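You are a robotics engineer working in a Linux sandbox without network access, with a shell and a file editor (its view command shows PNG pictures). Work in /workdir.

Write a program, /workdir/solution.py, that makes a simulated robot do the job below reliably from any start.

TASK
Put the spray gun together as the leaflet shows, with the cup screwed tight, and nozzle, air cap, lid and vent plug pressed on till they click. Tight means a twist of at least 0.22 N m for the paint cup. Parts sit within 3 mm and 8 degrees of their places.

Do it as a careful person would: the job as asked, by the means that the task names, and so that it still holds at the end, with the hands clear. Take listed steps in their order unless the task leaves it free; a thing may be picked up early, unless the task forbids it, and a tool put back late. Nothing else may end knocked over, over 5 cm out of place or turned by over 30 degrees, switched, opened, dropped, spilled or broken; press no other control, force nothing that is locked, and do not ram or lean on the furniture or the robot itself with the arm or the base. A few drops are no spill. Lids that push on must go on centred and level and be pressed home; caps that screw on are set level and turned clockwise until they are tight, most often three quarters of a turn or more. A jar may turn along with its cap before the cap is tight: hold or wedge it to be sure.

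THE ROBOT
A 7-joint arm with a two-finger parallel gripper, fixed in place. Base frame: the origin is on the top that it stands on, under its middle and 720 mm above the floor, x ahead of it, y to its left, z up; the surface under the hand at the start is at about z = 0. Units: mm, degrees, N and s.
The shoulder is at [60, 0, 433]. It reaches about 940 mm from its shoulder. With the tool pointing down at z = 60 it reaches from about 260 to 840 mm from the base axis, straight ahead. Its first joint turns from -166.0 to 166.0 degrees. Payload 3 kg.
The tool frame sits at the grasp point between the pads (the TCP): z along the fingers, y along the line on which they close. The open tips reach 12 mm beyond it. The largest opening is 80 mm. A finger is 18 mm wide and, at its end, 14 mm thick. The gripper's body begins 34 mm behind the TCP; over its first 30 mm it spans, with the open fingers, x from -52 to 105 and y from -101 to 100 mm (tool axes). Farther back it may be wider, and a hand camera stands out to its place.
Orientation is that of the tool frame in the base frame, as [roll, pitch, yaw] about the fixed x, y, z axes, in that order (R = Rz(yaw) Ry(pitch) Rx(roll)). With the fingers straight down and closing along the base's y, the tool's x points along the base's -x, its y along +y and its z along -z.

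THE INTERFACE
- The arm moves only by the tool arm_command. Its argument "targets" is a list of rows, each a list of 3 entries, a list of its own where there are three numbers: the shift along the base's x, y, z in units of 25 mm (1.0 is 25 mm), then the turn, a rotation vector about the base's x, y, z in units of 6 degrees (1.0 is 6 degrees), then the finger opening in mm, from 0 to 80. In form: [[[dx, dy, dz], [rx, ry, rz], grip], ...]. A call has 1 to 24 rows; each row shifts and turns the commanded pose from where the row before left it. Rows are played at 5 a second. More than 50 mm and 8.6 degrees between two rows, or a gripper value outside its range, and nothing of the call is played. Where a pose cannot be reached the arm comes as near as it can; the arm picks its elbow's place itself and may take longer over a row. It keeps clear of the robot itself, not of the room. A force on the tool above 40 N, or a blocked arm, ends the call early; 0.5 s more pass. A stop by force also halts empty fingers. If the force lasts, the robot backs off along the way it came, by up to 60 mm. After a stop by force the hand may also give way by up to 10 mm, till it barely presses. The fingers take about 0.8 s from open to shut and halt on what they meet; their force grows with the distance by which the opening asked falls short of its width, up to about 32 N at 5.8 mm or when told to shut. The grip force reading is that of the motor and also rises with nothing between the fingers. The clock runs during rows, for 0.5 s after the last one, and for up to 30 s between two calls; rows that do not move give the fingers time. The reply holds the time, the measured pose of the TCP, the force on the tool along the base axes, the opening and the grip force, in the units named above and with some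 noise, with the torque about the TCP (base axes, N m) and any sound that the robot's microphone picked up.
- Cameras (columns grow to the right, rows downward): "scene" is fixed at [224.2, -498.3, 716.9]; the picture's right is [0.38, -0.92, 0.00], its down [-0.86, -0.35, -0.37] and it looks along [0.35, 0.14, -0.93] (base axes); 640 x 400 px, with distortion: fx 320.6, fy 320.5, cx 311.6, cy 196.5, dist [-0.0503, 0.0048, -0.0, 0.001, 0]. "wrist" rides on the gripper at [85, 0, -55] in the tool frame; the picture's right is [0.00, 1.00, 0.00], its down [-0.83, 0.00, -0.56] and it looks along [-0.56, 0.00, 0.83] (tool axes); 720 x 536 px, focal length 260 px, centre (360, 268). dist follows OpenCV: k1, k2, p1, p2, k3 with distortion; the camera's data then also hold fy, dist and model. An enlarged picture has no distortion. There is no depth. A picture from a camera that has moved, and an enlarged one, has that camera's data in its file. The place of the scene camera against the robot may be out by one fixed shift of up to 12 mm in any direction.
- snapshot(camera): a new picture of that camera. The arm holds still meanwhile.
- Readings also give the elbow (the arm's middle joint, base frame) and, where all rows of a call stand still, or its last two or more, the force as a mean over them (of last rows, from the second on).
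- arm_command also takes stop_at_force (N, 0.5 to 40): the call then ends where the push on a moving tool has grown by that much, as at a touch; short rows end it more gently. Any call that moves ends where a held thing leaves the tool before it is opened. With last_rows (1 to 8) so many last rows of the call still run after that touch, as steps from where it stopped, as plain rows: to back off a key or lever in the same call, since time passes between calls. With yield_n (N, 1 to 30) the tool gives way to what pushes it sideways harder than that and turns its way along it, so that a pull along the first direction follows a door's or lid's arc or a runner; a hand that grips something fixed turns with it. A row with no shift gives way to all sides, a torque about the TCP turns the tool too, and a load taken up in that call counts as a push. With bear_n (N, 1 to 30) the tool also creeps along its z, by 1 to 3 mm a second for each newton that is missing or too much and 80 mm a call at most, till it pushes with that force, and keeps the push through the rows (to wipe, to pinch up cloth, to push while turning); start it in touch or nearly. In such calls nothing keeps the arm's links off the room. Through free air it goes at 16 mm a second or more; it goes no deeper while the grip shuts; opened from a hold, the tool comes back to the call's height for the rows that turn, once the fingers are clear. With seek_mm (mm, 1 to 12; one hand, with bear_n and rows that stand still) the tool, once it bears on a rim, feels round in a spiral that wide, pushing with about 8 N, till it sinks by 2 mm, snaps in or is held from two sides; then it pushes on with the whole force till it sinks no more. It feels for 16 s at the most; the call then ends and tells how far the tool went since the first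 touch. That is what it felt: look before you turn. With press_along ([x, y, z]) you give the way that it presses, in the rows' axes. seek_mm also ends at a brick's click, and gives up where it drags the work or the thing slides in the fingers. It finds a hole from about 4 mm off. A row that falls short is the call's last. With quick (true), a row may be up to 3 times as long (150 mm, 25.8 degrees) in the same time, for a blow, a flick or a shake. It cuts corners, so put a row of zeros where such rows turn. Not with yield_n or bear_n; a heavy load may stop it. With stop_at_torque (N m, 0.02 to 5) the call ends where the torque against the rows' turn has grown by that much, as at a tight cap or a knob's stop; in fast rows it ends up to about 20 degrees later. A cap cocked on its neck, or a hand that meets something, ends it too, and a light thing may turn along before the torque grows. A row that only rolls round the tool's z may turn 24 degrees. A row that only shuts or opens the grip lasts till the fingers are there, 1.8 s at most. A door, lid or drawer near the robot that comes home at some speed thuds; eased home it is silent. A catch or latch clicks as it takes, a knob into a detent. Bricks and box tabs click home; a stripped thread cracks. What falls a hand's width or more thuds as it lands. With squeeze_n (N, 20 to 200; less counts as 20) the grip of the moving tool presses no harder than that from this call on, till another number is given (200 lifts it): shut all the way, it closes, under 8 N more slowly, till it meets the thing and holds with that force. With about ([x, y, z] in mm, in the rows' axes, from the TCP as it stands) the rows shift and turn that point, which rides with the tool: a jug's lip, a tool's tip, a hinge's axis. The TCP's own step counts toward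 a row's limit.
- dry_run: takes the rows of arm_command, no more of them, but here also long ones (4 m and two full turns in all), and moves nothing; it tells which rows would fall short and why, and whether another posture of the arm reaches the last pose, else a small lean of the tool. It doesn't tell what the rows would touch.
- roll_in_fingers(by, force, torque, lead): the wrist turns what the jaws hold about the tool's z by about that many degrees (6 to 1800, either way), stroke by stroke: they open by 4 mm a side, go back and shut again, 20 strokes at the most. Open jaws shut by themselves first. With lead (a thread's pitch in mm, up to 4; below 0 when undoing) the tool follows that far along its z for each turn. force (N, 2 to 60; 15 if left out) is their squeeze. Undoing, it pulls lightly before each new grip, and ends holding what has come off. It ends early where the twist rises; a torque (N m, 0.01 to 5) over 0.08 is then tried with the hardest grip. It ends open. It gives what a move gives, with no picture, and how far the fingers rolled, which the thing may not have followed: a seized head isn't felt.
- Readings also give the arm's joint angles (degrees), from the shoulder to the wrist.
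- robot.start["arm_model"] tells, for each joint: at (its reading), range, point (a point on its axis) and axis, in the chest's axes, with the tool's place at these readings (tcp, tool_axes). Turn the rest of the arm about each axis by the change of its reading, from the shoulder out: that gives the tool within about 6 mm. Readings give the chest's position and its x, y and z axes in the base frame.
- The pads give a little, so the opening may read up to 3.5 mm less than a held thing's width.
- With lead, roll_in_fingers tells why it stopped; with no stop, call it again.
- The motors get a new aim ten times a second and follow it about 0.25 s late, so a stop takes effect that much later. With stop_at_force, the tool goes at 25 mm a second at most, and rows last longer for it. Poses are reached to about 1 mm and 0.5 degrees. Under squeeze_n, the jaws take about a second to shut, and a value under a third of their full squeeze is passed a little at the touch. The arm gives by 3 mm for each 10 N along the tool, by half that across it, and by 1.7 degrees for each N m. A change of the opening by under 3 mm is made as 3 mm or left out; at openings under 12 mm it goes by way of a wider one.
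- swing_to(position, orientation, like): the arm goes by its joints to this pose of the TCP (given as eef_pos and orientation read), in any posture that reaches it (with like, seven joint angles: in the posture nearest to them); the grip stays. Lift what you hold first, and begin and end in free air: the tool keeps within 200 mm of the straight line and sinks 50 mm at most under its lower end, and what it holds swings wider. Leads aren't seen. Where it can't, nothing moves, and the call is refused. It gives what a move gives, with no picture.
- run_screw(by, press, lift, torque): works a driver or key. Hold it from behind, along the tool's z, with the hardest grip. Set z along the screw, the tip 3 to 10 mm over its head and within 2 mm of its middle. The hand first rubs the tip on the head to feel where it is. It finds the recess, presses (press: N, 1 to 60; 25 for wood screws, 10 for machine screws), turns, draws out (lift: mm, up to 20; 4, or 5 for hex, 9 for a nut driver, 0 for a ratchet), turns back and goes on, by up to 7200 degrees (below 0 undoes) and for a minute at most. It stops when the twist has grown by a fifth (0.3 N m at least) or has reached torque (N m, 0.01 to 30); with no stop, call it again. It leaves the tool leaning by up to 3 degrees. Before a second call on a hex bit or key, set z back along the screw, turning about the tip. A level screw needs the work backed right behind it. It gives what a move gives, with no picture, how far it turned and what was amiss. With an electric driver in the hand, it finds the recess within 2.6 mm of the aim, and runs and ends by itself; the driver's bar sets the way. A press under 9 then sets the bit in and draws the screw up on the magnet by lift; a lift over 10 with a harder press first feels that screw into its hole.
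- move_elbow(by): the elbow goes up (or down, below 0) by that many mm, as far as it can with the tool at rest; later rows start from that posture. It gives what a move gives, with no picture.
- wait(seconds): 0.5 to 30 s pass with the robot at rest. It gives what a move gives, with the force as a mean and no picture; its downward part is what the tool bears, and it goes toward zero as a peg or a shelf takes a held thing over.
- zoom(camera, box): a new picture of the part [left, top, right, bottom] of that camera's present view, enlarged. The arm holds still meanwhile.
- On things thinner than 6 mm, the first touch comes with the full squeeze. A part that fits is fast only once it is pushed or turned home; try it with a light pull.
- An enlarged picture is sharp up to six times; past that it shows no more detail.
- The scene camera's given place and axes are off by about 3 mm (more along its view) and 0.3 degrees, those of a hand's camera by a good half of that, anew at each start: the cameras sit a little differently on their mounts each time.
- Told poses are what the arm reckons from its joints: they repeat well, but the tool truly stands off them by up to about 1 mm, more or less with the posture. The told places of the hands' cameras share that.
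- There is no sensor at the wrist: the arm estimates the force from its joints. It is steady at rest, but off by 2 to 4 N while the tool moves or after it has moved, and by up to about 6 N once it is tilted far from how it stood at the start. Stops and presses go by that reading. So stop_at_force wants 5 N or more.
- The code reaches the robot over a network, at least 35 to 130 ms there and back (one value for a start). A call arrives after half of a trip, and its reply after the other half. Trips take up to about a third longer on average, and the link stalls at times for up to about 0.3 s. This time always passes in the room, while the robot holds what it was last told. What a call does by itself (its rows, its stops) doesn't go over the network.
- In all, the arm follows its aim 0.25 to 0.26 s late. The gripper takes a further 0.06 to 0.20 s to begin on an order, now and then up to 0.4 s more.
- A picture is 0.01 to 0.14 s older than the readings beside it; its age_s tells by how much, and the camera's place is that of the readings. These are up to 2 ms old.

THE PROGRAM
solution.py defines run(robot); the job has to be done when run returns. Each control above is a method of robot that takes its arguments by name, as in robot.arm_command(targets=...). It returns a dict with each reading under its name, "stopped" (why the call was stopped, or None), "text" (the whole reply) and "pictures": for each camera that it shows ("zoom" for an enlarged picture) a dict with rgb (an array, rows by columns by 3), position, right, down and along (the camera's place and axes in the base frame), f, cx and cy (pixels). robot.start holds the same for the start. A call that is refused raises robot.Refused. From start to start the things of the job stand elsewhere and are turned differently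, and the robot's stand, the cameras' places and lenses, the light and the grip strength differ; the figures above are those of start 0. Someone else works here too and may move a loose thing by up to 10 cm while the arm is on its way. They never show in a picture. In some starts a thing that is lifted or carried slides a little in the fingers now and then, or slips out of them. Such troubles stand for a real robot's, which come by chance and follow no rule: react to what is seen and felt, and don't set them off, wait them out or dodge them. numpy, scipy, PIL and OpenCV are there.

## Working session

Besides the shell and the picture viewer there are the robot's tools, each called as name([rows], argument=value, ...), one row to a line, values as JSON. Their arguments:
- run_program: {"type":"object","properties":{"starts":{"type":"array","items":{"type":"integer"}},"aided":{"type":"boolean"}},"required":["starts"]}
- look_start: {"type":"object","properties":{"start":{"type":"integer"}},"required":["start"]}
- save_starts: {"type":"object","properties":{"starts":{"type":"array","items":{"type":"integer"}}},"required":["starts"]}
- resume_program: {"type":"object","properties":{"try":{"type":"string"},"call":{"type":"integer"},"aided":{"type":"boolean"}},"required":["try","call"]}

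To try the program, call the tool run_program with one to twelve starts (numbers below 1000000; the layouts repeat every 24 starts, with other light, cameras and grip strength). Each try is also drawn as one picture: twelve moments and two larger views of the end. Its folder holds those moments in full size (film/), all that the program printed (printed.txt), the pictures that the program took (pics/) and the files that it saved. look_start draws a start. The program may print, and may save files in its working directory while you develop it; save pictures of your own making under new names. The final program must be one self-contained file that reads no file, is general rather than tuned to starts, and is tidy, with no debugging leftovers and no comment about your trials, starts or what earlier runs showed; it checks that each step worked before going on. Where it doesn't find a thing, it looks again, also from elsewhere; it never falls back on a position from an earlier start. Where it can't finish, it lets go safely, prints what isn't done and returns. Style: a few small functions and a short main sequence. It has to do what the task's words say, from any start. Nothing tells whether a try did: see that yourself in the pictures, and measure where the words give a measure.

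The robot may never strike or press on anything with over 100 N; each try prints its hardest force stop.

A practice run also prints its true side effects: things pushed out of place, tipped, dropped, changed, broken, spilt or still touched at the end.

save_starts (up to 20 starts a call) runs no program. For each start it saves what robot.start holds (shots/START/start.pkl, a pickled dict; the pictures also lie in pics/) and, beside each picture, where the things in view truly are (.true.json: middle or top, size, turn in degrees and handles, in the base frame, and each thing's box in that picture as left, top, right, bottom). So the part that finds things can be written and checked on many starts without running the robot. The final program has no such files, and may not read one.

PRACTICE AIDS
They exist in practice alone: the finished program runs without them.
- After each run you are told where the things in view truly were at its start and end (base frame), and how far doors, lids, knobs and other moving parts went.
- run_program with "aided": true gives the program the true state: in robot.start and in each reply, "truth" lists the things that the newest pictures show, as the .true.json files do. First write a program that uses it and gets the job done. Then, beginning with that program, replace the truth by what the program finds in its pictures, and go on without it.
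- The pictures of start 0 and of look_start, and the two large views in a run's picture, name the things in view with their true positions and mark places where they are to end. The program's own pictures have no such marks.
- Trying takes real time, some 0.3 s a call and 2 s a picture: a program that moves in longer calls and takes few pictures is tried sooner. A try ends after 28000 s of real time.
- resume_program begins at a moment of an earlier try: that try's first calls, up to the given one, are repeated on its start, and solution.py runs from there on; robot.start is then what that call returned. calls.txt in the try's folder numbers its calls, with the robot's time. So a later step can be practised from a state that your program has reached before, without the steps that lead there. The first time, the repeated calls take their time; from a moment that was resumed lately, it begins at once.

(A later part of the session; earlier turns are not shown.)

```bash
cd /workdir; cat src/40_arm.py src/45_finding.py
```

```text
# ---------------------------------------------------------------- the arm

MOUNT = frame((85, 0, -55), (-0.5623, 0, 0.8269), Y)
LENS = (259.6, 360.0, 268.0)
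PICTURE_SIZE = np.array([720, 536])


def tool_for_view(target, look, up, distance):
    """The tool pose at which the hand camera sees the target in the part of its picture that the hand leaves free."""
    camera = frame(target - unit(look) * distance, look, np.cross(up, look)) @ spin(X, -10)
    return camera @ inverse(MOUNT)


class Arm:
    """Moves the robot and keeps its latest readings.

    part is what it holds, held that part's pose in the tool frame, offers how often it was brought to the gun so held.
    """

    def __init__(self, robot, room):
        self.robot, self.room = robot, room
        self.opening, self.heard, self.table_colour = 80.0, "", TABLE_COLOUR
        self.part, self.held, self.offers, self.bumps = None, None, 0, 0
        self.read(robot.start)
        self.aim = self.pose
        self.told_mount = inverse(self.pose) @ Picture(robot.start["pictures"]["wrist"]).pose
        self.mount = self.told_mount

    def read(self, reply):
        self.pose = shift(reply["eef_pos"])
        self.pose[:3, :3] = Rotation.from_euler("xyz", reply["orientation"], degrees=True).as_matrix()
        self.posture = np.radians(reply["joint angles"])
        self.width = reply["gripper_width"]

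    def call(self, control, **arguments):
        try:
            reply = getattr(self.robot, control)(**arguments)
        except self.robot.Refused as refusal:
            raise NoWay(f"{control} was refused: {refusal}") from None
        self.heard += "".join(line for line in reply.get("text", "").splitlines() if line.startswith("heard"))
        if "eef_pos" in reply:
            self.read(reply)
        if reply.get("stopped") or control in ("swing_to", "roll_in_fingers"):
            self.aim = self.pose
        if self.part and (self.width < 3 or "left the tool" in (reply.get("stopped") or "")):
            self.part = None
            raise Trouble("it is not in the fingers")
        return reply

    def balls(self):
        return np.vstack([hand_balls(self.width), self.part.balls(self.held)]) if self.part else hand_balls(self.width)

    def proud_of(self, seat):
        """How far the part in the fingers is from a seat, along the seat's axis."""
        return local(seat, (self.pose @ self.held)[:3, 3])[2]

    def rows_through(self, poses):
        steps = [difference(a, b) for a, b in zip([self.aim, *poses], poses)]
        return [[(move / 25).tolist(), (turn / 6).tolist(), self.opening] for move, turn in steps]

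    def can_follow(self, poses):
        """Whether the links stay clear on a straight move through the poses, and the robot finds them in reach."""
        poses = poses[::-1][::(len(poses) + 23) // 24][::-1]
        gaps = self.room.gaps_along(self.posture, poses, self.balls(), with_tool=False)
        if gaps.min() < min(-5, gaps[0] - 2):
            return False
        return "would fall short" not in self.call("dry_run", targets=self.rows_through(poses))

    def trace(self, poses, **options):
        """Move the arm's aim through poses, a row for each; gives the reason if it was stopped."""
        if not self.can_follow(poses):
            raise Trouble("the arm cannot go that way")
        rows, self.aim = self.rows_through(poses), poses[-1]
        for first in range(0, len(rows), 24):
            stopped = self.call("arm_command", targets=rows[first:first + 24], **options)["stopped"]
            if stopped:
                return stopped
        return None

    def line(self, pose, step=25.0, turn=7.0, **options):
        """Move the arm's aim straight to a pose, by at most step mm and turn degrees a row."""
        return self.trace(in_steps(self.aim, pose, step, turn), **options)

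    def move(self, pose, step=25.0, **options):
        """Move straight to a pose through what should be free air."""
        for allowed in (2.5, 6.0):
            stopped = self.line(pose, step, **options)
            if stopped:
                raise Trouble("a move was stopped: " + stopped)
            if norm(self.pose[:3, 3] - pose[:3, 3]) < allowed:
                return
            self.aim = self.pose
        raise Trouble("a move fell short")

    def settle(self, pose):
        """Bring the tool exactly to a pose close by, in free air."""
        for _ in range(4):
            move, rotation = difference(self.pose, pose)
            if norm(move) < 0.3 and norm(rotation) < 0.4:
                break
            self.line(moved(self.aim, 0.7 * move, 0.7 * rotation), step=2.0, turn=2.0)

    def rest(self, count=1, **options):
        self.call("arm_command", targets=[[[0, 0, 0], [0, 0, 0], self.opening]] * count, **options)

    def push(self, direction, force, most=17.9):
        """Go on slowly along a direction till the push has grown by that force; tells whether it did."""
        farthest = shift(most * unit(direction)) @ self.aim
        return bool(self.line(farthest, step=max(0.75, most / 23.9), stop_at_force=force))

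    def bear(self, direction, force, rows=3, **options):
        """Creep along a direction till the tool pushes with that force."""
        self.rest(rows, bear_n=force, press_along=unit(direction).tolist(), **options)
        self.aim = self.pose

    def grip(self, opening):
        if opening != self.opening:
            self.opening = float(opening)
            self.rest()

    def swing(self, start, goal, splits=5):
        """Swing by the joints from one posture to another; in halves if the swing is wide or the robot refuses it."""
        axes, origins = link_frames(goal[None])
        try:
            if not is_gentle(start, goal):
                raise NoWay("a swing is too wide")
            reply = self.call("swing_to", position=origins[6][0].tolist(), like=np.degrees(goal).tolist(),
                              orientation=Rotation.from_matrix(axes[6][0]).as_euler("xyz", degrees=True).tolist())
        except NoWay:
            if not splits:
                raise
            self.swing(start, (start + goal) / 2, splits - 1)
            self.swing((start + goal) / 2, goal, splits - 1)
            return
        if reply["stopped"]:
            self.bumps += 1
            raise Trouble("a swing was stopped: " + reply["stopped"])

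    def travel(self, pose, posture):
        """Swing to a tool pose, in this posture, round all obstacles."""
        if self.bumps > 3:
            raise Trouble("something unseen is in the arm's way")
        path = self.room.route(self.posture, posture, self.balls())
        if path is None:
            raise NoWay("no free path")
        for start, goal in zip(path, path[1:]):
            self.swing(start, goal)
        if norm(self.pose[:3, 3] - pose[:3, 3]) > 5:
            raise NoWay("a swing fell short")

    def choose(self, options, balls=None, effort=40):
        """Of (cost, poses) options, the index and the first posture of the cheapest that the arm can follow."""
        balls = self.balls() if balls is None else balls
        found = []
        for index in np.argsort([cost for cost, _ in options]):
            cost, poses = options[index]
            if found and (cost > min(found)[0] or len(found) >= effort):
                break
            postures, _, costs = self.room.postures_along(poses, balls)
            if len(postures):
                costs = cost + costs + 0.1 * norm(postures - self.posture)
                found.append((costs.min(), index, postures[np.argmin(costs)]))
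        return sorted(found)

    def go_to_best(self, options):
        """Travel to the first pose of the best option that works; gives that option's index."""
        problem = NoWay("out of reach")
        for _, index, posture in self.choose(options)[:4]:
            try:
                self.travel(options[index][1][0], posture)
                return index
            except NoWay as trouble:
                problem = trouble
        raise problem

    def carry_to_best(self, options):
        """Like go_to_best, but slowly and low over the table if the arm can, since a part may slip."""
        balls, turns, found = self.balls(), [], []
        for index, (cost, poses) in enumerate(options):
            short = difference(self.pose, poses[0])[1]
            turns += [(cost + norm(turn) / 150, index, turn)
                      for turn in (short, short - 360 * unit(short)) if norm(turn) < 250]
        for cost, index, turn in sorted(turns, key=itemgetter(0))[:24]:
            if found and cost > min(found)[0] - 0.5:
                break
            way = self.room.low_way(self.pose, options[index][1][0], turn, balls)
            ends = self.room.postures_along(way, balls, self.posture[None])[1] if way else []
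            costs = self.room.postures_along(options[index][1], balls, ends)[2] if len(ends) else []
            found += [(cost + end_cost, len(found), index, way) for end_cost in costs]
        for *_, index, way in sorted(found)[:3]:
            poses = options[index][1]
            if self.can_follow(way[1:] + poses[1:]):
                if self.trace(way[1:]):
                    raise Trouble("it was stopped on its way")
                return index
        return self.go_to_best(options)

    def picture(self, points=None):
        """A picture of the hand camera at rest, enlarged so that it just holds the points."""
        self.rest()
        if points is None:
            picture = Picture(self.call("snapshot", camera="wrist")["pictures"]["wrist"])
        else:
            seen = local(self.pose @ self.mount, points)
            pixels = np.clip(LENS[0] * seen[:, :2] / np.maximum(seen[:, 2:], 20) + LENS[1:], 0, PICTURE_SIZE)
            size = PICTURE_SIZE * np.clip(((np.ptp(pixels, axis=0) + 12) / PICTURE_SIZE).max(), 1 / 6, 1)
            corner = np.clip((pixels.min(0) + pixels.max(0) - size) / 2, 0, PICTURE_SIZE - size)
            area = np.concatenate([corner, corner + size]).round().astype(int).tolist()
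            picture = Picture(self.call("zoom", camera="wrist", box=area)["pictures"]["zoom"])
        picture.tool = picture.pose @ inverse(self.told_mount)
        picture.pose = picture.tool @ self.mount
        picture.opening, picture.table_colour = self.width, self.table_colour
        return picture


# ---------------------------------------------------------------- finding things in pictures

# The shades of each thing. A shade obeys rules that weigh (redness, blueness, lightness, 1) against the table.
COLOURS = {
    "gun": [[(-3, 3, 0, -2.2), (0, 6, 0, -2.2)]],
    "leaflet": [[(0, 16, -2.5, -1.2), (0, 0, 4, 3.6)]],
    "nozzle": [[(0, -8, 1.8, -3.0), (-16, -8, 0, -0.2), (7, 1.8, 0, 1.0)]],
    "air cap": [[(4, 2, 0, -3.2)]],
    "bare face": [[(0, 16, 0, -1.4), (0, -6, 0, 3.4), (0, 0, 3, 4.2), (6, 0, 0, 2.0)]],
    "strainer": [[(0, -6, 0, -2.4), (-9, -3, 0, -0.6), (6, 0, 0, 1.2)]],
    "seal": [[(-8, 0, 0, -1.6), (3.3, -10, 0, 0.6)]],
    "cup": [[(0, 18, -3.5, -1.3), (0, 0, 3, 2.7), (6, 0, 0, 2.0)]],
    "sieve": [[(10, 5, 0, -1.6), (-4, 0, 0, 6.0)], [(0, -12, 3.5, -2.8), (12, 2.5, 0, -0.8)]],
    "lid": [[(0, 9, -2, -1.6), (0, 0, -4, -2.2), (5, 0, 0, 1.7), (-5, 0, 0, 2.2)]],
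    "vent plug": [[(-8, 0, 0, -2.0), (-3.3, 10, 0, -0.4), (0, -8, 0, 3.6)]]}
Sighting = namedtuple("Sighting", "score pose share", defaults=[0.0])


def coloured(picture, part, shape, pose):
    """The share of a part's visible surface that has its colour in the picture."""
    points = shape.lathes[0].surface(part.radius / 6)
    points = carry(pose, points[shape.in_sight(points, local(pose, picture.eye))])
    columns, rows = picture.project(points[picture.shows(points)]).astype(int).T
    return (picture.likeness(COLOURS[part.name])[rows, columns] > 0).sum() / max(len(rows), 1)


def overlap(picture, part, pose, covers):
    """How well the area that a part fills at a pose agrees with the patch of its colour, from 0 to 1."""
    distance = norm(part.middle(pose) - picture.eye)
    shrink = max(1.0, picture.f * part.size / 20 / distance)
    seen = picture.likeness(COLOURS[part.name], shrink) > 0
    pixels = picture.project(carry(pose, part.coloured_from(local(pose, picture.eye))))
    pixels = (pixels[picture.holds(pixels)] + 0.5) / shrink
    columns, rows = np.minimum(pixels, np.array(seen.shape[::-1]) - 1).astype(int).T
    inside = np.zeros(seen.shape, np.uint8)
    inside[rows, columns] = 1
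    inside = cv2.morphologyEx(inside, cv2.MORPH_CLOSE, np.ones((3, 3), np.uint8))
    rows, columns = np.nonzero(cv2.dilate(inside, np.ones((13, 13), np.uint8)))
    rays = picture.rays((np.column_stack([columns, rows]) + 0.5) * shrink - 0.5)
    free = ~picture.hidden(picture.eye + distance * rays, covers)
    inside, seen = inside[rows, columns][free] > 0, seen[rows, columns][free]
    return (inside & seen).sum() / max((inside | seen).sum(), 1)


def sighting(picture, part, guess, slack, reach, covers, doubt=0.0, **options):
    """A part fitted to a picture from a guess, scored by its edges and its colour, less the doubt about the guess."""
    pose, share = fit(part.shape, guess, [picture], slack, reach, covers, **options)
    return Sighting(share + 0.5 * overlap(picture, part, pose, covers) - doubt, pose, share)


def best(sightings):
    return max(sightings, key=lambda seen: seen.score, default=Sighting(0.0, BASE))


def match_outline(likeness, pixels):
    """Slide the area that the pixels fill over a likeness map; gives the best agreement and the shift to it."""
    rim, slide = 3, 12
    corner = pixels.min(0).round().astype(int) - rim
    spots = pixels.round().astype(int) - corner
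    inside = np.zeros(spots.max(0)[::-1] + rim + 1, np.uint8)
    inside[spots[:, 1], spots[:, 0]] = 1
    inside = cv2.morphologyEx(inside, cv2.MORPH_CLOSE, np.ones((2, 2), np.uint8), anchor=(0, 0))
    around = cv2.dilate(inside, np.ones((2 * rim - 1, 2 * rim - 1), np.uint8)) - inside
    template = (0.55 * inside / inside.sum() - 0.45 * around / around.sum()).astype(np.float32)
    move = np.array([[1, 0, slide - corner[0]], [0, 1, slide - corner[1]]], float)
    window = cv2.warpAffine(likeness, move, np.array(inside.shape[::-1]) + 2 * slide)
    _, score, _, where = cv2.minMaxLoc(cv2.matchTemplate(window, template, cv2.TM_CCORR))
    return score, np.array(where) - slide


def colour_matches(picture, name, cloud_from, size, poses, height_at, free, shrink):
    """Lay a thing in the given poses over the patches of its colour; for each patch, its best sightings.

    cloud_from gives its coloured surface for an eye, height_at the height of what it would rest on; size is its radius.
    """
    likeness = picture.likeness(COLOURS[name], shrink)
    likeness *= cv2.resize(free.astype(np.float32), likeness.shape[::-1], interpolation=cv2.INTER_AREA)
    patches = cv2.GaussianBlur(np.maximum(likeness, 0), (0, 0), 6)
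    rows, columns = np.nonzero((patches == cv2.dilate(patches, np.ones((15, 15)))) & (patches > 0.07))
    found = []
    for k in np.argsort(-patches[rows, columns])[:7]:
        patch, matches = (np.array([columns[k], rows[k]]) + 0.5) * shrink - 0.5, []
        for pose in poses:
            points = carry(pose, cloud_from(local(pose, -400 * picture.rays(patch))))
            if not len(points):
                continue
            middle = points.mean(0)
            offset = picture.at_height(patch, height_at(patch, middle[2]) + middle[2]) - middle
            if not 3 < picture.f * size / norm(offset + middle - picture.eye) / shrink < 40:
                break
            score, slid = match_outline(likeness, (picture.project(points + offset) + 0.5) / shrink - 0.5)
            pixel = patch + slid * shrink
            offset = picture.at_height(pixel, height_at(pixel, middle[2]) + middle[2]) - middle
            matches.append(Sighting(score, shift(offset) @ pose))
        found.append(sorted(matches, key=lambda match: -match.score))
    return sorted((matches for matches in found if matches), key=lambda matches: -matches[0].score)


def pixel_grid(picture, step=4):
    columns, rows = np.meshgrid(*(np.arange(step / 2, size, step) for size in picture.rgb.shape[1::-1]))
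    return np.dstack([columns, rows])


def gun_sightings(picture):
    """The places and headings at which the gun may stand in a picture, the likeliest first."""
    handle = carry(shift((-56, 0, 120)) @ spin(Y, 14), grid(np.arange(-13, 14, 2), (-10, 0, 10), np.arange(-90, 0, 2)))
    cloud = np.vstack([lathe.surface(2.0) for lathe in GUN.lathes] + [handle])
    cloud = cloud[(cloud[:, 0] > -78) & (cloud[:, 0] < 38) & (cloud[:, 2] < 147)]
    pixels = pixel_grid(picture)
    free = picture.rays(pixels)[..., 2] < -0.25
    distance = norm(picture.at_height(np.array(picture.rgb.shape[1::-1]) / 2, 110) - picture.eye)
    shrink = max(1.0, picture.f / distance / 0.5)
    poses = [spin(Z, angle) for angle in range(0, 360, 10)]
    return colour_matches(picture, "gun", lambda eye: cloud, 30, poses, lambda pixel, height: 0.0, free, shrink)


def alike(one, other):
    return abs(one[2, 2] - other[2, 2]) < 0.01 and angle_between(one[:3, 0], other[:3, 0]) < 40


def confirmed(matches, shape, picture, slack, reach, covers=()):
    """The sighting that does best when its colour match is joined by a fit of its edges."""
    tried = []
    for match in matches:
        is_new = not any(alike(match.pose, other.pose) for other in tried)
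        if is_new and match.score > matches[0].score - 0.15 and len(tried) < 9:
            tried.append(match)
    fitted = [(match.score, *fit(shape, match.pose, [picture], slack, reach, covers)) for match in tried]
    return best(Sighting((score + 2 * share) / 3, pose, share) for score, pose, share in fitted)


def with_horns(picture, pose):
    """The pose of the air cap, rolled about its axis to where the picture shows its horns; None if it doesn't."""
    def agreement(roll):
        _, offsets, strengths, scales = edge_evidence(picture, HORNS, pose @ spin(Z, roll), 1.0, ())
        near = np.exp(-0.5 * (offsets / np.hypot(0.35, 0.6 / scales)[:, None]) ** 2)
        return (strengths * near).max(1).sum() / max(len(scales), 80)

    rough = max(range(-90, 90, 5), key=agreement)
    roll = max(range(rough - 4, rough + 5), key=agreement)
    return pose @ spin(Z, roll) if agreement(roll) > 0.4 else None


def part_sightings(picture, part, bench, covers):
    """The poses in which a part may lie on the bench in a picture, the likeliest first."""
    pixels = pixel_grid(picture)
    points = picture.at_height(pixels, 35.0).reshape(-1, 3)
    free = (bench.on_table(points) & ~picture.hidden(points, covers)).reshape(pixels.shape[:2])
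    if not free.any():
        return []
    shrink = max(1.0, picture.f * part.size / np.median(norm(points[free.ravel()] - picture.eye)) / 11)

    def height_at(pixel, middle):
        return next(z for z in (26, 18, 5, 0) if bench.height_under(picture.at_height(pixel, z + middle)) >= z)

    def by_colour(name, cloud_from, tilts):
        poses = [spin(Z, yaw) @ part.lying(tilt) for tilt in tilts for yaw in range(0, 360 if tilt % 180 else 1, 15)]
        patches = colour_matches(picture, name, cloud_from, part.size, poses, height_at, free, shrink)
        return [confirmed(matches, part.shape, picture, (3, 3, 0.5, 2, 2, 8), 0.3 * part.size, covers)
                for matches in patches[:3] if matches[0].score > 0.3]

    found = by_colour(part.name, part.coloured_from, part.tilts)
    if part is CAP:
        faces = by_colour("bare face", lambda eye: CAP_FACE, [0])
        found += [seen for seen in faces if with_horns(picture, seen.pose) is not None]
    return sorted(found, key=lambda seen: -seen.score)


def find_leaflet(picture, gun):
    """The pose of the middle of the leaflet's foot, from its white edges against the table, and how well they match."""
    pixels = pixel_grid(picture)
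    free = ~picture.hidden(picture.at_height(pixels, 0.0).reshape(-1, 3)).reshape(pixels.shape[:2])
    likeness = picture.likeness(COLOURS["leaflet"]) * cv2.resize(free.astype(np.float32), picture.rgb.shape[1::-1])
    edge = np.vstack([grid(np.linspace(-200, 200, 24), [0], [4]), grid([-210, 210], [0], np.linspace(15, 150, 8))])
    inward = np.where(edge[:, 2:] < 5, Z, -np.sign(edge[:, :1]) * X)
    points = carry(LEAFLET_SLOPE, np.array([edge + 6 * inward, edge - 7 * inward]))
    spots = grid(np.arange(-200, 201, 6), np.arange(60, 330, 4), [0])
    found = []
    for angle in range(-24, 25, 2):
        placed = carry(gun, spots[:, None, None] + carry(spin(Z, angle), points))
        pixels = picture.project(placed).reshape(len(spots), -1, 2).astype(np.float32)
        inside, outside = np.split(cv2.remap(likeness, pixels, None, cv2.INTER_LINEAR), 2, axis=1)
        scores = (inside - outside).mean(1) / 2
        found.append(Sighting(scores.max(), gun @ shift(spots[scores.argmax()]) @ spin(Z, angle)))
    return best(found)
```

```bash
cd /workdir; cat src/50_planning.py
```

```text
# ---------------------------------------------------------------- choosing how to take and set a part

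BACK_OFF = 42.0
LIFT = 14.0
STAND_OFF = 35.0

# The poses in which a part may be let go, the direction from which it comes, and from how far it is guided.
Goal = namedtuple("Goal", "poses out depth is_seat")
Plan = namedtuple("Plan", "cost tool opening posture held")


def tilt_cost(pose):
    return (angle_between(pose[..., :3, 2], -Z) / 75) ** 2


def backed(tool, distance):
    return tool @ shift((0, 0, -distance))


def hovering(tool):
    return shift(LIFT * Z) @ backed(tool, BACK_OFF)


def least_gaps(room, ways, part, opening, width):
    """For each way (ways, poses, 4, 4), the least clearance of the fingers and of the hand's body along it."""
    fingers = np.vstack([hand_balls(opening)[len(HAND_BALLS):], hand_balls(width)[len(HAND_BALLS):]])
    return [room.tool_gap(ways.reshape(-1, 4, 4), balls, [part.name]).reshape(len(ways), -1).min(1)
            for balls in (fingers, HAND_BALLS)]


def seat_goal(part, seat):
    poses = [seat @ upright(part.seat.proud) @ spin(Z, roll) for roll in part.rolls]
    return Goal(np.array(poses), seat[:3, 2], part.seat.clear, True)


def remoteness(points):
    """How far points lie outside the ring round the robot where it works best."""
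    return np.maximum(0, np.abs(norm((points - SHOULDER)[:, :2]) - 490) - 110)


def table_goal(room, bench, part, tilt, near):
    """The goal of letting a part go at this tilt on an open spot of the table, near a point."""
    spots = carry(bench.gun, grid(np.arange(-420, 421, 20), np.arange(-240, 121, 20), [0]))
    space = gap_to(room.blocks(["table", part.name]), (spots + 30 * Z)[:, None], np.zeros(1), far=150.0)
    space -= remoteness(spots) + norm(spots - near) / 10
    spot = spots[np.argmax(space)]
    poses = [shift(spot + Z) @ spin(Z, yaw) @ part.lying(tilt) @ spin(Z, roll)
             for yaw in range(0, 360, 30) for roll in (0, 180)]
    return Goal(np.array(poses), Z, 0.0, False)


def ways_to_set(room, part, goal, held, least=0.2):
    """Options (cost, poses) for bringing a held part to its goal and taking the hand away."""
    tools = goal.poses @ inverse(held)
    out = [shift(goal.out * distance) @ tools for distance in np.linspace(goal.depth + STAND_OFF, 0, 5)]
    back = [backed(tools, distance) for distance in (12, 28, BACK_OFF)]
    fingers, body = least_gaps(room, np.stack(out + back, 1), part, part.width + 8, part.width)
    costs = tilt_cost(tools) + np.maximum(0, 1 - fingers / 2) + 2 * np.maximum(0, 1 - body / 10)
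    if part is CAP:
        horns_off_level = np.abs(90 - angle_between(goal.poses[:, :3, 0], Z))
        costs += horns_off_level / 10
    return [(costs[k], [out[0][k], out[2][k], tools[k], back[-1][k]])
            for k in np.flatnonzero((fingers > least) & (body > least + 2))]


def spread_of(room, part, pose, gripped, grasps, for_seat):
    """Of grasps that differ only by a shift, a spread of those that keep the hand off the table and the gun."""
    helds = np.array([grasp.held for grasp in grasps])
    tools = gripped @ inverse(helds)
    tips = grid([-9, 9], [-part.width / 2 - 17, part.width / 2 + 17], [-7, 12], [1]).T
    good = (tools @ tips)[:, 2].min(1) > carry(pose, part.skin)[:, 2].min() + 0.6
    if for_seat:
        good &= (inverse(helds) @ tips)[:, 2].min(1) > part.band[0] - part.seat.proud
    picked = []
    for k in np.flatnonzero(good):
        if len(picked) < 14 and (norm(helds[picked, :3, 3] - helds[k, :3, 3]) > max(2, part.length / 12)).all():
            picked.append(k)
    return [grasps[k] for k, gap in zip(picked, room.tool_gap(tools[picked], HAND_BALLS, [part.name])) if gap > 2]


def ways_to_take(room, part, pose, gripped, grasps):
    """Those of the grasps that are free, as (cost, tool pose, opening).

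    The part lies at pose, and the closing fingers bring it to the pose gripped.
    """
    if not grasps:
        return []
    tools, skin = gripped @ inverse([grasp.held for grasp in grasps]), carry(pose, part.skin)
    costs = room.reluctance(tools) + [grasp.cost for grasp in grasps]
    between = local(tools[0], skin)
    between = between[(np.abs(between[:, 0]) < 12) & (between[:, 2] < 13)]
    width = max(part.width, 2 * np.abs(between[:, 1]).max(initial=0))
    ways = np.stack([backed(tools, distance) for distance in (0, 5, 10, 16, 24, 33)]
                    + [shift(LIFT * Z) @ backed(tools, distance) for distance in (0, 21, BACK_OFF)], 1)
    hand = hand_balls(width + 1.5)
    centres = np.einsum("nwij,kj->nwki", ways[:, :6, :3, :3], hand[:, :3]) + ways[:, :6, None, :3, 3]
    own = gap_to(part.blocks(pose), centres.reshape(len(tools), -1, 3), np.tile(hand[:, 3], 6), far=1.0)
    carried = np.array([room.tool_gap(way[-3:], part.balls(grasp.held), [part.name]).min()
                        for grasp, way in zip(grasps, ways)])
    resting = min(0, gap_to(room.blocks([part.name]), skin[None], np.zeros(len(skin)))[0])
    found = []
    for opening, extra in ((min(80.0, width + 12), 0.0), (width + 5, 1.0)):
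        fingers, body = least_gaps(room, ways, part, opening, part.width)
        beside = least_gaps(room, shift(3 * Z) @ ways[:, :4], part, opening, part.width)[0]
        total = (costs + extra + np.maximum(0, 1 - fingers / 1.5) + 3 * np.maximum(0, 1 - beside / 3.5)
                 + 3 * np.maximum(0, 1 - body / 12))
        free = (fingers > 0.5) & (body > 2) & (own > 0.5) & (carried > resting - 1) & (width < 75)
        found += [(total[k], tools[k], opening) for k in np.flatnonzero(free)]
    return sorted(found, key=itemgetter(0))


def within_reach(tool):
    wrist = local(tool, SHOULDER) + WRIST_TO_TCP[2] * Z
    return np.hypot(norm(wrist[:2]) + WRIST_TO_TCP[0], wrist[2]) < norm(UPPER_ARM) + norm(FOREARM) + 12


def attitudes(part, pose, loose):
    """(cost, lean, gripped pose) for each way of setting the hand over a part, the likeliest first.

    With loose, the fingers may also come down askew or off centre, and turn or push the part as they shut.
    """
    standing = abs(pose[2, 2]) > 0.99
    level = pose if standing else frame(pose[:3, 3], pose[:3, 2], np.cross(Z, pose[:3, 2]))
    poses = [(0.0, level @ spin(Z, roll)) for roll in range(0, 360, 10 if standing else 5)]
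    if loose:
        middle = carry(pose, Z * sum(part.band[:2]) / 2)
        askew = [(abs(skew) / 20, shift(middle) @ spin(Z, skew) @ shift(-middle) @ level @ spin(Z, roll))
                 for skew in range(-90, 91, 15) for roll in (0, 180)]
        poses += [(cost + abs(offset) / 6, turned @ shift(offset * X))
                  for cost, turned in (poses if standing else askew)
                  for offset in (0, -15, 15, -28, 28) if cost or offset]
    found = []
    for lean, grasps in part.grasps.items():
        release = inverse(grasps[0].held)
        for cost, gripped in poses:
            tool = gripped @ release
            if tool[2, 2] < -0.2 and abs(tool[2, 1]) < 0.7 and within_reach(tool):
                total = cost + abs(lean - part.leans[0]) / 40 + tilt_cost(tool) + 3 * abs(tool[2, 1])
                found.append((total, lean, gripped))
    return sorted(found, key=itemgetter(0))


def plan_taking(arm, part, pose, goal, loose=False):
    """The best ways to take a part so that it can also be brought to the goal."""
    plans, setting, failures, enough = [], {}, Counter(), np.inf
    for base, lean, gripped in attitudes(part, pose, loose):
        if base > enough:
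            break
        if failures[lean] > (40 if part is CAP else 8) or goal.is_seat and lean > part.leans[1]:
            continue
        grasps = spread_of(arm.room, part, pose, gripped, part.grasps[lean], goal.is_seat)
        for cost, tool, opening in ways_to_take(arm.room, part, pose, gripped, grasps)[:3]:
            held = inverse(tool) @ (pose if part is CAP and goal.is_seat else gripped)
            key = tuple(np.round(held[:3] * [10, 10, 10, 0.3]).ravel())
            if key not in setting:
                set_down = arm.choose(ways_to_set(arm.room, part, goal, held), hand_balls(part.width), effort=3)
                setting[key] = set_down[0][0] if set_down else np.inf
            if np.isinf(setting[key]):
                failures[lean] += 1
                continue
            way_down = [hovering(tool), backed(tool, 20), tool]
            for total, _, posture in arm.choose([(base + cost, way_down)], hand_balls(80)):
                plans.append(Plan(total + setting[key], tool, opening, posture, held))
                enough = min(enough, total - min(cost, 3.5) - 0.2 + (setting[key] if part is CAP else 0))
            break
    return sorted(plans, key=lambda plan: plan.cost)


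DOWNWARD = np.array([spin(X, 180) @ spin(Z, turn) @ spin(Y, tilt)
                     for turn, tilt in grid(range(0, 360, 15), (-35, -28, -15, 0, 15, 28, 35, 42, 50))])


def openness(room, part, middle):
    """How much room the hand and the fingers have round and over a part whose middle is at that point."""
    tools, blocks = shift(middle + 8 * Z) @ DOWNWARD[::4], room.blocks(["table", part.name])
    gaps = np.where([within_reach(tool) for tool in tools], room.tool_gap(tools, HAND_BALLS[::-2], [part.name]), -50)
    beside = gap_to(blocks, middle[None, None], np.array([part.radius]), far=20.0)[0]
    over = gap_to(blocks, middle + grid([0], [0], range(80, 140, 8))[None], np.zeros(8))[0]
    return 3 * np.log(np.exp(gaps / 12).mean()) + beside / 10 + over / 12


def open_runs(room, part, pose):
    """The free shifts of a part along the table, with what each gains in openness, the best first."""
    blocks, skin, runs = room.blocks(["table", part.name]), carry(pose, part.skin) + Z, []
    before = openness(room, part, part.middle(pose))
    for bearing in range(0, 360, 15):
        moves = np.arange(0, 121, 10)[:, None] * heading(bearing)
        gaps = gap_to(blocks, skin + moves[:, None], np.zeros(len(skin)))
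        runs += [(openness(room, part, part.middle(pose) + moves[k]) - before - k / 20, moves[k])
                 for k in (1, 2, 3, 5, 8, 12) if gaps[:k + 1].min() > min(0, gaps[0]) - 2]
    return sorted((run for run in runs if run[0] > 0.6), key=itemgetter(0), reverse=True)


def ways_to_push(room, part, pose, move, opening, side):
    """Options (cost, poses) for pushing a part along the table with the finger on that side, or with both (side 0)."""
    way, skin, hand = unit(move), carry(pose, part.skin), hand_balls(opening)
    starts, across = frame(0 * Z, Z, way) @ DOWNWARD, np.cross(Z, way)
    tips = hand[(hand[:, 3] == 0) & (side * hand[:, 1] >= 0), :3] @ starts[:, :3, :3].transpose(0, 2, 1)
    heights = skin[:, 2].min() + 0.6 * min(17.0, part.width, np.ptp(skin[:, 2])) - tips[..., 2].min(1)
    low = tips[..., 2] + heights[:, None] < max(skin[:, 2].max(), skin[:, 2].min() + 8)
    behind = (skin @ way).min() - 3 - np.where(low, tips @ way, -np.inf).max(1)
    aside = (part.middle(pose) - np.average(tips, 1, np.dstack([low] * 3))) @ across
    starts[:, :3, 3] = np.column_stack([behind, aside, heights]) @ [way, across, Z]
    closing, pointing = starts[:, :3, 1], starts[:, :3, 2]
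    costs = tilt_cost(starts) + 3 * (pointing @ way) ** 2 + 2 * np.abs(closing @ way * (closing @ across))
    offsets = (0, -3, 3, -6, 6) if side else (0, -5, 5, -10, 10)
    starts = np.concatenate([shift(offset * across) @ starts for offset in offsets])
    costs = np.concatenate([costs + abs(offset) / 12 + abs(side) / 2 for offset in offsets]) + room.reluctance(starts)
    ways = np.stack([backed(starts, distance) for distance in (BACK_OFF, 20, 8)]
                    + [shift(share ** 2 * move) @ starts for share in np.linspace(0, 1, 9)]
                    + [backed(shift(move) @ starts, BACK_OFF)], 1)
    for step, balls in ((3, hand[::7]), (11, hand[::7]), (3, hand), (5, hand), (2, hand), (1, hand)):
        free = room.tool_gap(ways[:, step], balls, [part.name] * (step > 3)) > 0.5
        ways, costs = ways[free], costs[free]
    ways, costs = ways[np.argsort(costs)[:80]], np.sort(costs)[:80]
    if not len(ways):
        return []
    fingers, body = least_gaps(room, ways, part, opening, opening)
    costs += 2 * np.maximum(0, 1 - fingers / 3) + 3 * np.maximum(0, 1 - body / 12)
    return [(costs[k], list(ways[k, [0, 3, 9, 11, 12]]))
            for k in np.argsort(costs) if fingers[k] > 0.7 and body[k] > 2][:25]


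def plan_pushing(arm, part, pose):
    """The best ways to push a part to where it can be taken, as (cost, opening, poses)."""
    found = []
    for gain, move in open_runs(arm.room, part, pose):
        if found and -2 * gain > min(found, key=itemgetter(0))[0] - 1:
            break
        for opening, side in ((0, 0), (80, 1), (80, -1)):
            options = ways_to_push(arm.room, part, pose, move, opening, side)
            found += [(cost - 2 * gain, opening, options[k][1])
                      for cost, k, _ in arm.choose(options, hand_balls(opening), 2)]
    return sorted(found, key=itemgetter(0))
```

```bash
cd /workdir; cat src/60_looking.py
```

```text
# ---------------------------------------------------------------- looking at the work

GOOD_FIT = 0.5
SURE_MATCH = 0.64
SLIP_TURNS = (0, -15, 15, -35, 35)


class Job:
    """The arm, and what is known of the work: the poses of the loose parts and of those on the gun, and what's done."""

    def __init__(self, robot):
        self.room = Room(robot.start["pictures"]["scene"]["position"])
        self.arm = Arm(robot, self.room)
        self.bench = None
        self.loose, self.mounted, self.done = {}, {}, []

    def left(self):
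        return [part for part in PARTS if part not in self.done]

    def seat(self, part):
        return self.bench.gun @ part.seat.pose

    def forget(self, part):
        for known in (self.loose, self.mounted):
            known.pop(part, None)
        self.room.things.pop(part.name, None)

    def note(self, part, pose, known):
        self.forget(part)
        known[part] = pose
        self.room.things[part.name] = part.blocks(pose)

    def covers(self, *without):
        """The blocks that can hide things on the table."""
        return self.room.blocks(["table", "fixtures", "wall", *(part.name for part in [*self.loose, *without])])

    def assembly(self, without):
        """The lathes of the gun and of the parts on it, in the gun's frame."""
        return GUN.lathes + [lathe.at(inverse(self.bench.gun) @ pose) for part, pose in self.mounted.items()
                             if part is not without for lathe in part.shape.lathes]


def go_to_view(arm, points, distance, covers=(), weights=None, tilt=0.0, axis=Z):
    """Bring the hand camera to where it sees the points from about that tilt off the axis, with little in the way."""
    target, options = (points.min(0) + points.max(0)) / 2, []
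    for slant, side in [(0, 0)] + [(slant, side) for slant in (15, 30, 45, 60) for side in range(0, 360, 30)]:
        look = carry(spin(heading(side), slant), -Z)
        hidden = np.average(shadowed(target - look * distance, points, covers), weights=weights)
        cost = abs(angle_between(-look, axis) - tilt) / (15 if tilt < 45 else 5) + 12 * hidden
        options += [(cost, [tool_for_view(target, look, heading(up), distance)]) for up in range(0, 360, 30)]
    gaps = arm.room.tool_gap(np.array([poses[0] for _, poses in options]), arm.balls())
    arm.go_to_best([option for option, gap in zip(options, gaps) if gap > 12])


def calibrate_camera(arm):
    """Find how the hand camera really sits on the tool, from the finger pads."""
    for _ in range(3):
        mount, share = mount_from_pads(arm.picture(carry(arm.pose, grid([-9, 9], [-56, 56], [-8, 12]))))
        if share > 0.6:
            arm.mount = mount
            return
        arm.line(arm.pose @ spin(Z, 25))


def confirm_gun(arm, glimpse):
    """The gun as its edges show it from above a glimpse. Its colour says little about its place along the barrel."""
    around = glimpse.pose[:3, 3] + grid([-130, 130], [-130, 130], [110])
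    go_to_view(arm, around, 330)
    picture = arm.picture(around)
    guesses = [match.pose @ shift(along * X) for matches in gun_sightings(picture)[:1] for match in matches[:4]
               for along in range(-20, 21, 5) if match.score > 0.3]
    fits = [fit(GUN, guess, [picture], (5, 5, 0.5, 0.05, 0.05, 6), 7) for guess in guesses]
    return best(Sighting(share, pose) for pose, share in fits)


def find_gun(arm):
    """The rough pose of the gun. The wall is not known yet, so the hand only turns in place or goes to a glimpse."""
    pictures = [Picture(shot) for shot in arm.robot.start["pictures"].values()]
    for look, turn in enumerate((75, -150, -60, 135, 135, -135)):
        glimpses = [matches[0] for picture in pictures for matches in gun_sightings(picture)]
        glimpse = best(seen for seen in glimpses if norm(seen.pose[:3, 3]) < 950)
        if glimpse.score > (0.26 if look < 2 else 0.12):
            seen, pictures = confirm_gun(arm, glimpse), []
            if seen.score > 0.47:
                return seen.pose
        with suppress(Trouble):
            arm.line(arm.pose @ spin(Z, turn), stop_at_force=12)
        pictures += [arm.picture(), Picture(arm.call("snapshot", camera="scene")["pictures"]["scene"])]
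    raise Trouble("the gun was not found")


def measure_gun(job):
    """Measure the gun closely, from three sides of one place above it."""
    arm, gun, pictures = job.arm, job.bench.gun, []
    above = frame(carry(gun, 215 * Z), -Z, gun[:3, 0])
    options = [(abs(start) % 90 / 45, [above @ spin(Z, start + turn) for turn in range(-90, 91, 30)])
               for start in range(0, 360, 45)]
    options = [option for option in options if job.room.tool_gap(np.array(option[1]), arm.balls()).min() > 10]
    for pose in options[arm.go_to_best(options)][1][::3]:
        arm.move(pose, turn=20)
        pictures.append(arm.picture(carry(gun, grid([-100, 50], [-18, 18], [110, 162]))))
    gun, share = fit(GUN, gun, pictures, (3, 3, 2, 0.05, 0.05, 2), 4)
    if share < 0.42:
        raise Trouble("the gun could not be measured")
    job.bench = Bench(job.room, gun)


def measure_leaflet(job):
    """Take the colour of the table, and find the leaflet, which stands somewhere behind the gun."""
    arm, gun = job.arm, job.bench.gun
    job.room.things["leaflet"] = [box(gun @ shift((0, 90, 0)) @ LEAFLET_SLOPE, (-330, 0, 0), (330, 200, 305))]
    table = carry(gun, grid(np.arange(-450, 450, 15), np.arange(-280, 120, 15), [0]))
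    for tilt in (0, 25, 40):
        go_to_view(arm, carry(gun, grid([-250, 0, 250], [-100, 200], [0])), 520, tilt=tilt)
        picture = arm.picture()
        columns, rows = picture.project(table[picture.shows(table, STAND)]).astype(int).T
        arm.table_colour = picture.table_colour = np.median(picture.rgb[rows, columns], 0)
        leaflet = find_leaflet(picture, gun)
        if leaflet.score > 0.3:
            job.room.things["leaflet"] = leaflet_blocks(leaflet.pose)
            return


def is_another(job, part, seen, picture):
    """Whether a middling match for this part is rather another one, known to lie there and still showing its colour."""
    sight = unit(part.middle(seen.pose) - picture.eye)
    rivals = [(other, there) for other, there in job.loose.items() if other is not part
              and norm(np.cross(sight, other.middle(there) - picture.eye)) < 0.8 * max(other.size, part.size)]
    return seen.score < SURE_MATCH and any(coloured(picture, other, other.shape, at) > 0.08 for other, at in rivals)


def identify(job, picture, parts):
    """Note those of the parts that a picture shows; what looks like two of them goes to the better match."""
    found = [(seen, part) for part in parts for seen in part_sightings(picture, part, job.bench, job.covers())]
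    for seen, part in sorted(found, key=lambda pair: -pair[0].score):
        if seen.score > 0.42 and part not in job.loose and not is_another(job, part, seen, picture):
            seen = seen if seen.score > SURE_MATCH else look_closely(job, part, seen.pose)
            if seen:
                job.note(part, seen.pose, job.loose)


def from_two_sides(part, views, covers):
    """The best fit, at any tilt and height, to two (picture, pose) views: where their lines of sight cross."""
    pictures, found = [picture for picture, _ in views], []
    sights = [unit(part.middle(pose) - picture.eye) for picture, pose in views]
    across = [np.eye(3) - np.outer(sight, sight) for sight in sights]
    middle = np.linalg.pinv(sum(across)) @ sum(plane @ picture.eye for plane, picture in zip(across, pictures))
    for k, height in enumerate(np.linspace(1, -1, 70)):
        guess = frame(middle, np.sqrt(1 - height ** 2) * heading(137.5 * k) + height * Z) @ upright(-part.length / 2)
        pose, share = fit(part.shape, guess, pictures, (3, 3, 3, 10, 10, 10), 5, covers, size_doubt=0.01)
        found.append(Sighting(share + 0.5 * max(overlap(one, part, pose, covers) for one in pictures), pose, share))
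    return best(found)


def look_closely(job, part, pose):
    """Look for a part round a pose from near by; from two sides if it does not plainly lie on a level surface."""
    views = []
    for tilt in (10, 40):
        go_to_view(job.arm, carry(pose, part.skin), 200, job.room.blocks(["table", "fixtures", part.name]), tilt=tilt)
        picture = job.arm.picture(part.corners(pose, 25))
        seen = best_sighting(job, part, picture)
        if seen.score > 0.56:
            return seen
        views.append((picture, seen.pose if seen.score > 0.3 else pose))
    seen = from_two_sides(part, views, job.covers(part))
    return seen if seen.score > 0.9 else None


def best_sighting(job, part, picture):
    found = part_sightings(picture, part, job.bench, job.covers(part))
    return best(seen for seen in found if not is_another(job, part, seen, picture))


def survey(job, parts):
    """Look over the table, the likeliest stretches first, till the parts are found."""
    plan = grid(np.arange(-630, 661, 30), np.arange(-370, 421, 30), [12])
    spots = carry(job.bench.gun, plan)
    worth = np.where((np.abs(plan[:, 0]) < 470) & (plan[:, 1] > -290) & (plan[:, 1] < 200), 1.0, 0.1)
    if len(parts) == 1:
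        worth += 8 * (norm((spots - job.arm.pose[:3, 3])[:, :2]) < 150)
    worth *= ~shadowed(carry(job.bench.gun, (0, -100, 500)), spots, job.room.things["leaflet"] + STAND[1:])
    nearby = norm(spots[:, None] - spots) < 230
    for tilt in [0] * 6 + list(job.room.random.choice((0, 25, 40), 10)):
        missing = [part for part in parts if part not in job.loose]
        if not missing:
            return
        near = nearby[np.argmax(nearby @ worth)]
        try:
            go_to_view(job.arm, spots[near], 440, job.covers(), worth[near] ** 2, tilt)
            picture = job.arm.picture(spots[near])
            worth[picture.shows(spots, job.covers())] *= 0.1
            identify(job, picture, missing)
        except Trouble as trouble:
            print("A view was left out:", trouble)
        worth[near] *= 0.7


def grounded(part, pose, height, eye):
    """The pose, moved along the line of sight till the part's lowest point is at that height."""
    sight = part.middle(pose) - eye
    return shift(sight / sight[2] * (height - carry(pose, part.skin)[:, 2].min())) @ pose


def leaning_too(picture, part, pose, covers):
    """The best fit near a pose, which may also be that the part leans on something."""
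    middle, height = part.middle(pose), carry(pose, part.skin)[:, 2].min()
    found = [sighting(picture, part, pose, (2, 2, 0.3, 1, 1, 4), 3.5, covers)]
    for tilt, side in grid((12, 26), range(0, 360, 45)):
        guess = grounded(part, shift(middle) @ spin(heading(side), tilt) @ shift(-middle) @ pose, height, picture.eye)
        seen = sighting(picture, part, guess, (2, 2, 0.5, 6, 6, 6), 3.5, covers, doubt=0.08)
        found.append(seen._replace(pose=grounded(part, seen.pose, height, picture.eye)))
    return best(found)


def look_before_taking(job, part):
    """Bring the pose of a loose part up to date, with the hand right over it; tells whether it was seen."""
    pose = job.loose[part]
    for margin in (8, 45):
        picture = job.arm.picture(part.corners(pose, margin))
        seen, afresh = leaning_too(picture, part, pose, job.covers(part)), best_sighting(job, part, picture)
        if afresh.score > 0.4:
            afresh = leaning_too(picture, part, afresh.pose, job.covers(part))
            seen = afresh if afresh.score > seen.score + (0.12 if seen.share > 0.75 else 0.04) else seen
        if seen.share > 0.55:
            rolled = with_horns(picture, seen.pose) if part is CAP else None
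            job.note(part, seen.pose if rolled is None else rolled, job.loose)
            return True
    return False


def slipped(arm, turn, slide):
    """The pose of the part in the hand if it has turned between the pads, and slid along and across its axis."""
    low, high, _ = arm.part.band
    pivot = carry(arm.held, Z * np.clip(local(arm.held, PAD_MIDDLE)[2], low + 2, high - 2))
    along = arm.held[:3, 2]
    move = slide @ np.array([along, np.cross(Y, along)])
    return arm.pose @ shift(pivot + move) @ spin(Y, turn) @ shift(-pivot) @ arm.held


def look_in_hand(job):
    """Measure how the part sits in the fingers; tells whether it could be made out."""
    arm, part = job.arm, job.arm.part
    pose = arm.pose @ arm.held
    picture = arm.picture(part.corners(pose, 6))
    options = dict(covers=job.room.things["gun"], size_doubt=0.1 / part.radius, axes=arm.pose)
    seen = sighting(picture, part, pose, (1, 0.5, 1, 1, 6, 1), 2.5, **options)
    doubt = 0.06 if seen.share > GOOD_FIT and norm(part.middle(seen.pose) - part.middle(pose)) < 1.5 else -0.03
    guesses = [slipped(arm, turn, slide) for turn in SLIP_TURNS for slide in ((0, 0), (5, 0), (-5, 0), (0, 5), (0, -5))]
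    seen = best([seen] + [sighting(picture, part, guess, (3, 1, 3, 3, 10, 3), 3.5, doubt=doubt, **options)
                          for guess in guesses + [seen.pose]])
    if seen.share < 0.4:
        return False
    rolled = with_horns(picture, seen.pose) if part is CAP else seen.pose
    arm.held = inverse(arm.pose) @ (seen.pose if rolled is None else rolled)
    return rolled is not None


def look_at_seat(job, part):
    """The seat of a part as the hand camera sees it from where it is, and the picture that shows it."""
    arm, gun, seat = job.arm, job.bench.gun, job.seat(part)
    picture = arm.picture(carry(seat, grid([-30, 30], [-30, 30], [-30, part.length + 10])))
    covers = part.blocks(arm.pose @ arm.held if arm.part else job.mounted.get(part, seat))
    aside = 0.3 + angle_between(arm.pose[:3, 2], -Z) / 120
    shape = Shape(job.assembly(part), blocks=GUN.blocks)
    seen, share = fit(shape, gun, [picture], (aside, aside, 0.8, 0.03, 0.03, 0.1), 2.2, covers)
    return (seen @ part.seat.pose if share > 0.3 else seat), picture


def look_on_gun(job, part):
    """The pose of a part on the gun, relative to its seat, or None if it is not seen there."""
    arm = job.arm
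    seat, picture = look_at_seat(job, part)
    expected = arm.proud_of(seat) if arm.part else 0.0

    def fitted(guess, doubt, *arguments, **options):
        screens = [lathe.at(inverse(guess) @ seat @ inverse(part.seat.pose)) for lathe in job.assembly(part)]
        shape = Shape(part.shape.lathes, screens=screens)
        pose, share = fit(shape, guess, [picture], *arguments, **options)
        return share - doubt, pose, shape

    found = [fitted(seat @ upright(proud), 0.005 * abs(proud - expected), (0.4, 0.4, 2, 3, 3, 4), 2.2, axes=seat)
             for proud in np.arange(0, part.seat.meets + 1, 3)]
    share, pose, shape = max(found, key=itemgetter(0))
    if arm.part:
        found = [fitted(slipped(arm, turn, (slide, 0)), 0.06 + 0.01 * slide, (1, 0.7, 1, 2, 8, 2), 3, axes=arm.pose)
                 for turn in SLIP_TURNS for slide in (0, 3, 6)]
    elif share < 0.68:
        found = [fitted(seat @ upright(proud) @ spin(heading(side), tilt), 0.06, (1.5, 1.5, 2, 7, 7, 4), 3, axes=seat)
                 for proud, tilt in ((part.seat.meets - 3, 13), (part.seat.meets, 26)) for side in range(0, 360, 45)]
    least = overlap(picture, part, pose, ()) - 0.02
    found = [other for other in found if other[0] > share and overlap(picture, part, other[1], ()) > least]
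    share, pose, shape = max(found, key=itemgetter(0), default=(share, pose, shape))
    colour = coloured(picture, part, shape, pose)
    rolled = with_horns(picture, pose) if part is CAP else None
    if share > 0.47 and colour > 0.1 or share > 0.35 and (colour > 0.4 or arm.part):
        return inverse(seat) @ (pose if rolled is None else rolled)
    return None


def inspect(job, part, afresh=False):
    """Look from near by and from the side for a part on the gun, and note where it is; tells whether it is there.

    A part that is no longer seen stays in the arm's way till it turns up elsewhere.
    """
    arm, seat = job.arm, job.seat(part)
    sight = carry(arm.pose, arm.mount[:3, 3]) - part.middle(seat)
    if afresh or norm(sight) > 220 or not 35 < angle_between(sight, seat[:3, 2]) < 75 or arm.opening < 80:
        arm.grip(80)
        go_to_view(arm, part.middle(seat)[None], 170, tilt=60 if afresh else 50, axis=seat[:3, 2])
    seen = look_on_gun(job, part)
    if seen is None:
        job.mounted.pop(part, None)
    else:
        job.note(part, seat @ seen, job.mounted)
    return seen is not None


def sits_within(job, part, proud, degrees):
    """Whether a part on the gun, as it was last seen, is that near to its seat."""
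    seen = inverse(job.seat(part)) @ job.mounted[part]
    rolled = part is CAP and abs(seen[1, 0]) > 0.13
    return -5 < seen[2, 3] < proud and angle_between(seen[:3, 2], Z) < degrees and not rolled


def check_done(job):
    """After a vain try at the gun, or the pop of a part coming off, see that the finished parts are still in place."""
    arm = job.arm
    for part, cover in SHUT_IN_BY.items() if arm.offers or "pop" in arm.heard else ():
        if part in job.done and cover not in job.mounted:
            if not any(inspect(job, part, afresh) and sits_within(job, part, 2.0, 6) for afresh in (False, True)):
                job.done.remove(part)
                raise Trouble(f"the {part.name} is out of place again")
            job.note(part, job.seat(part), job.mounted)
    arm.offers, arm.heard = 0, ""
```

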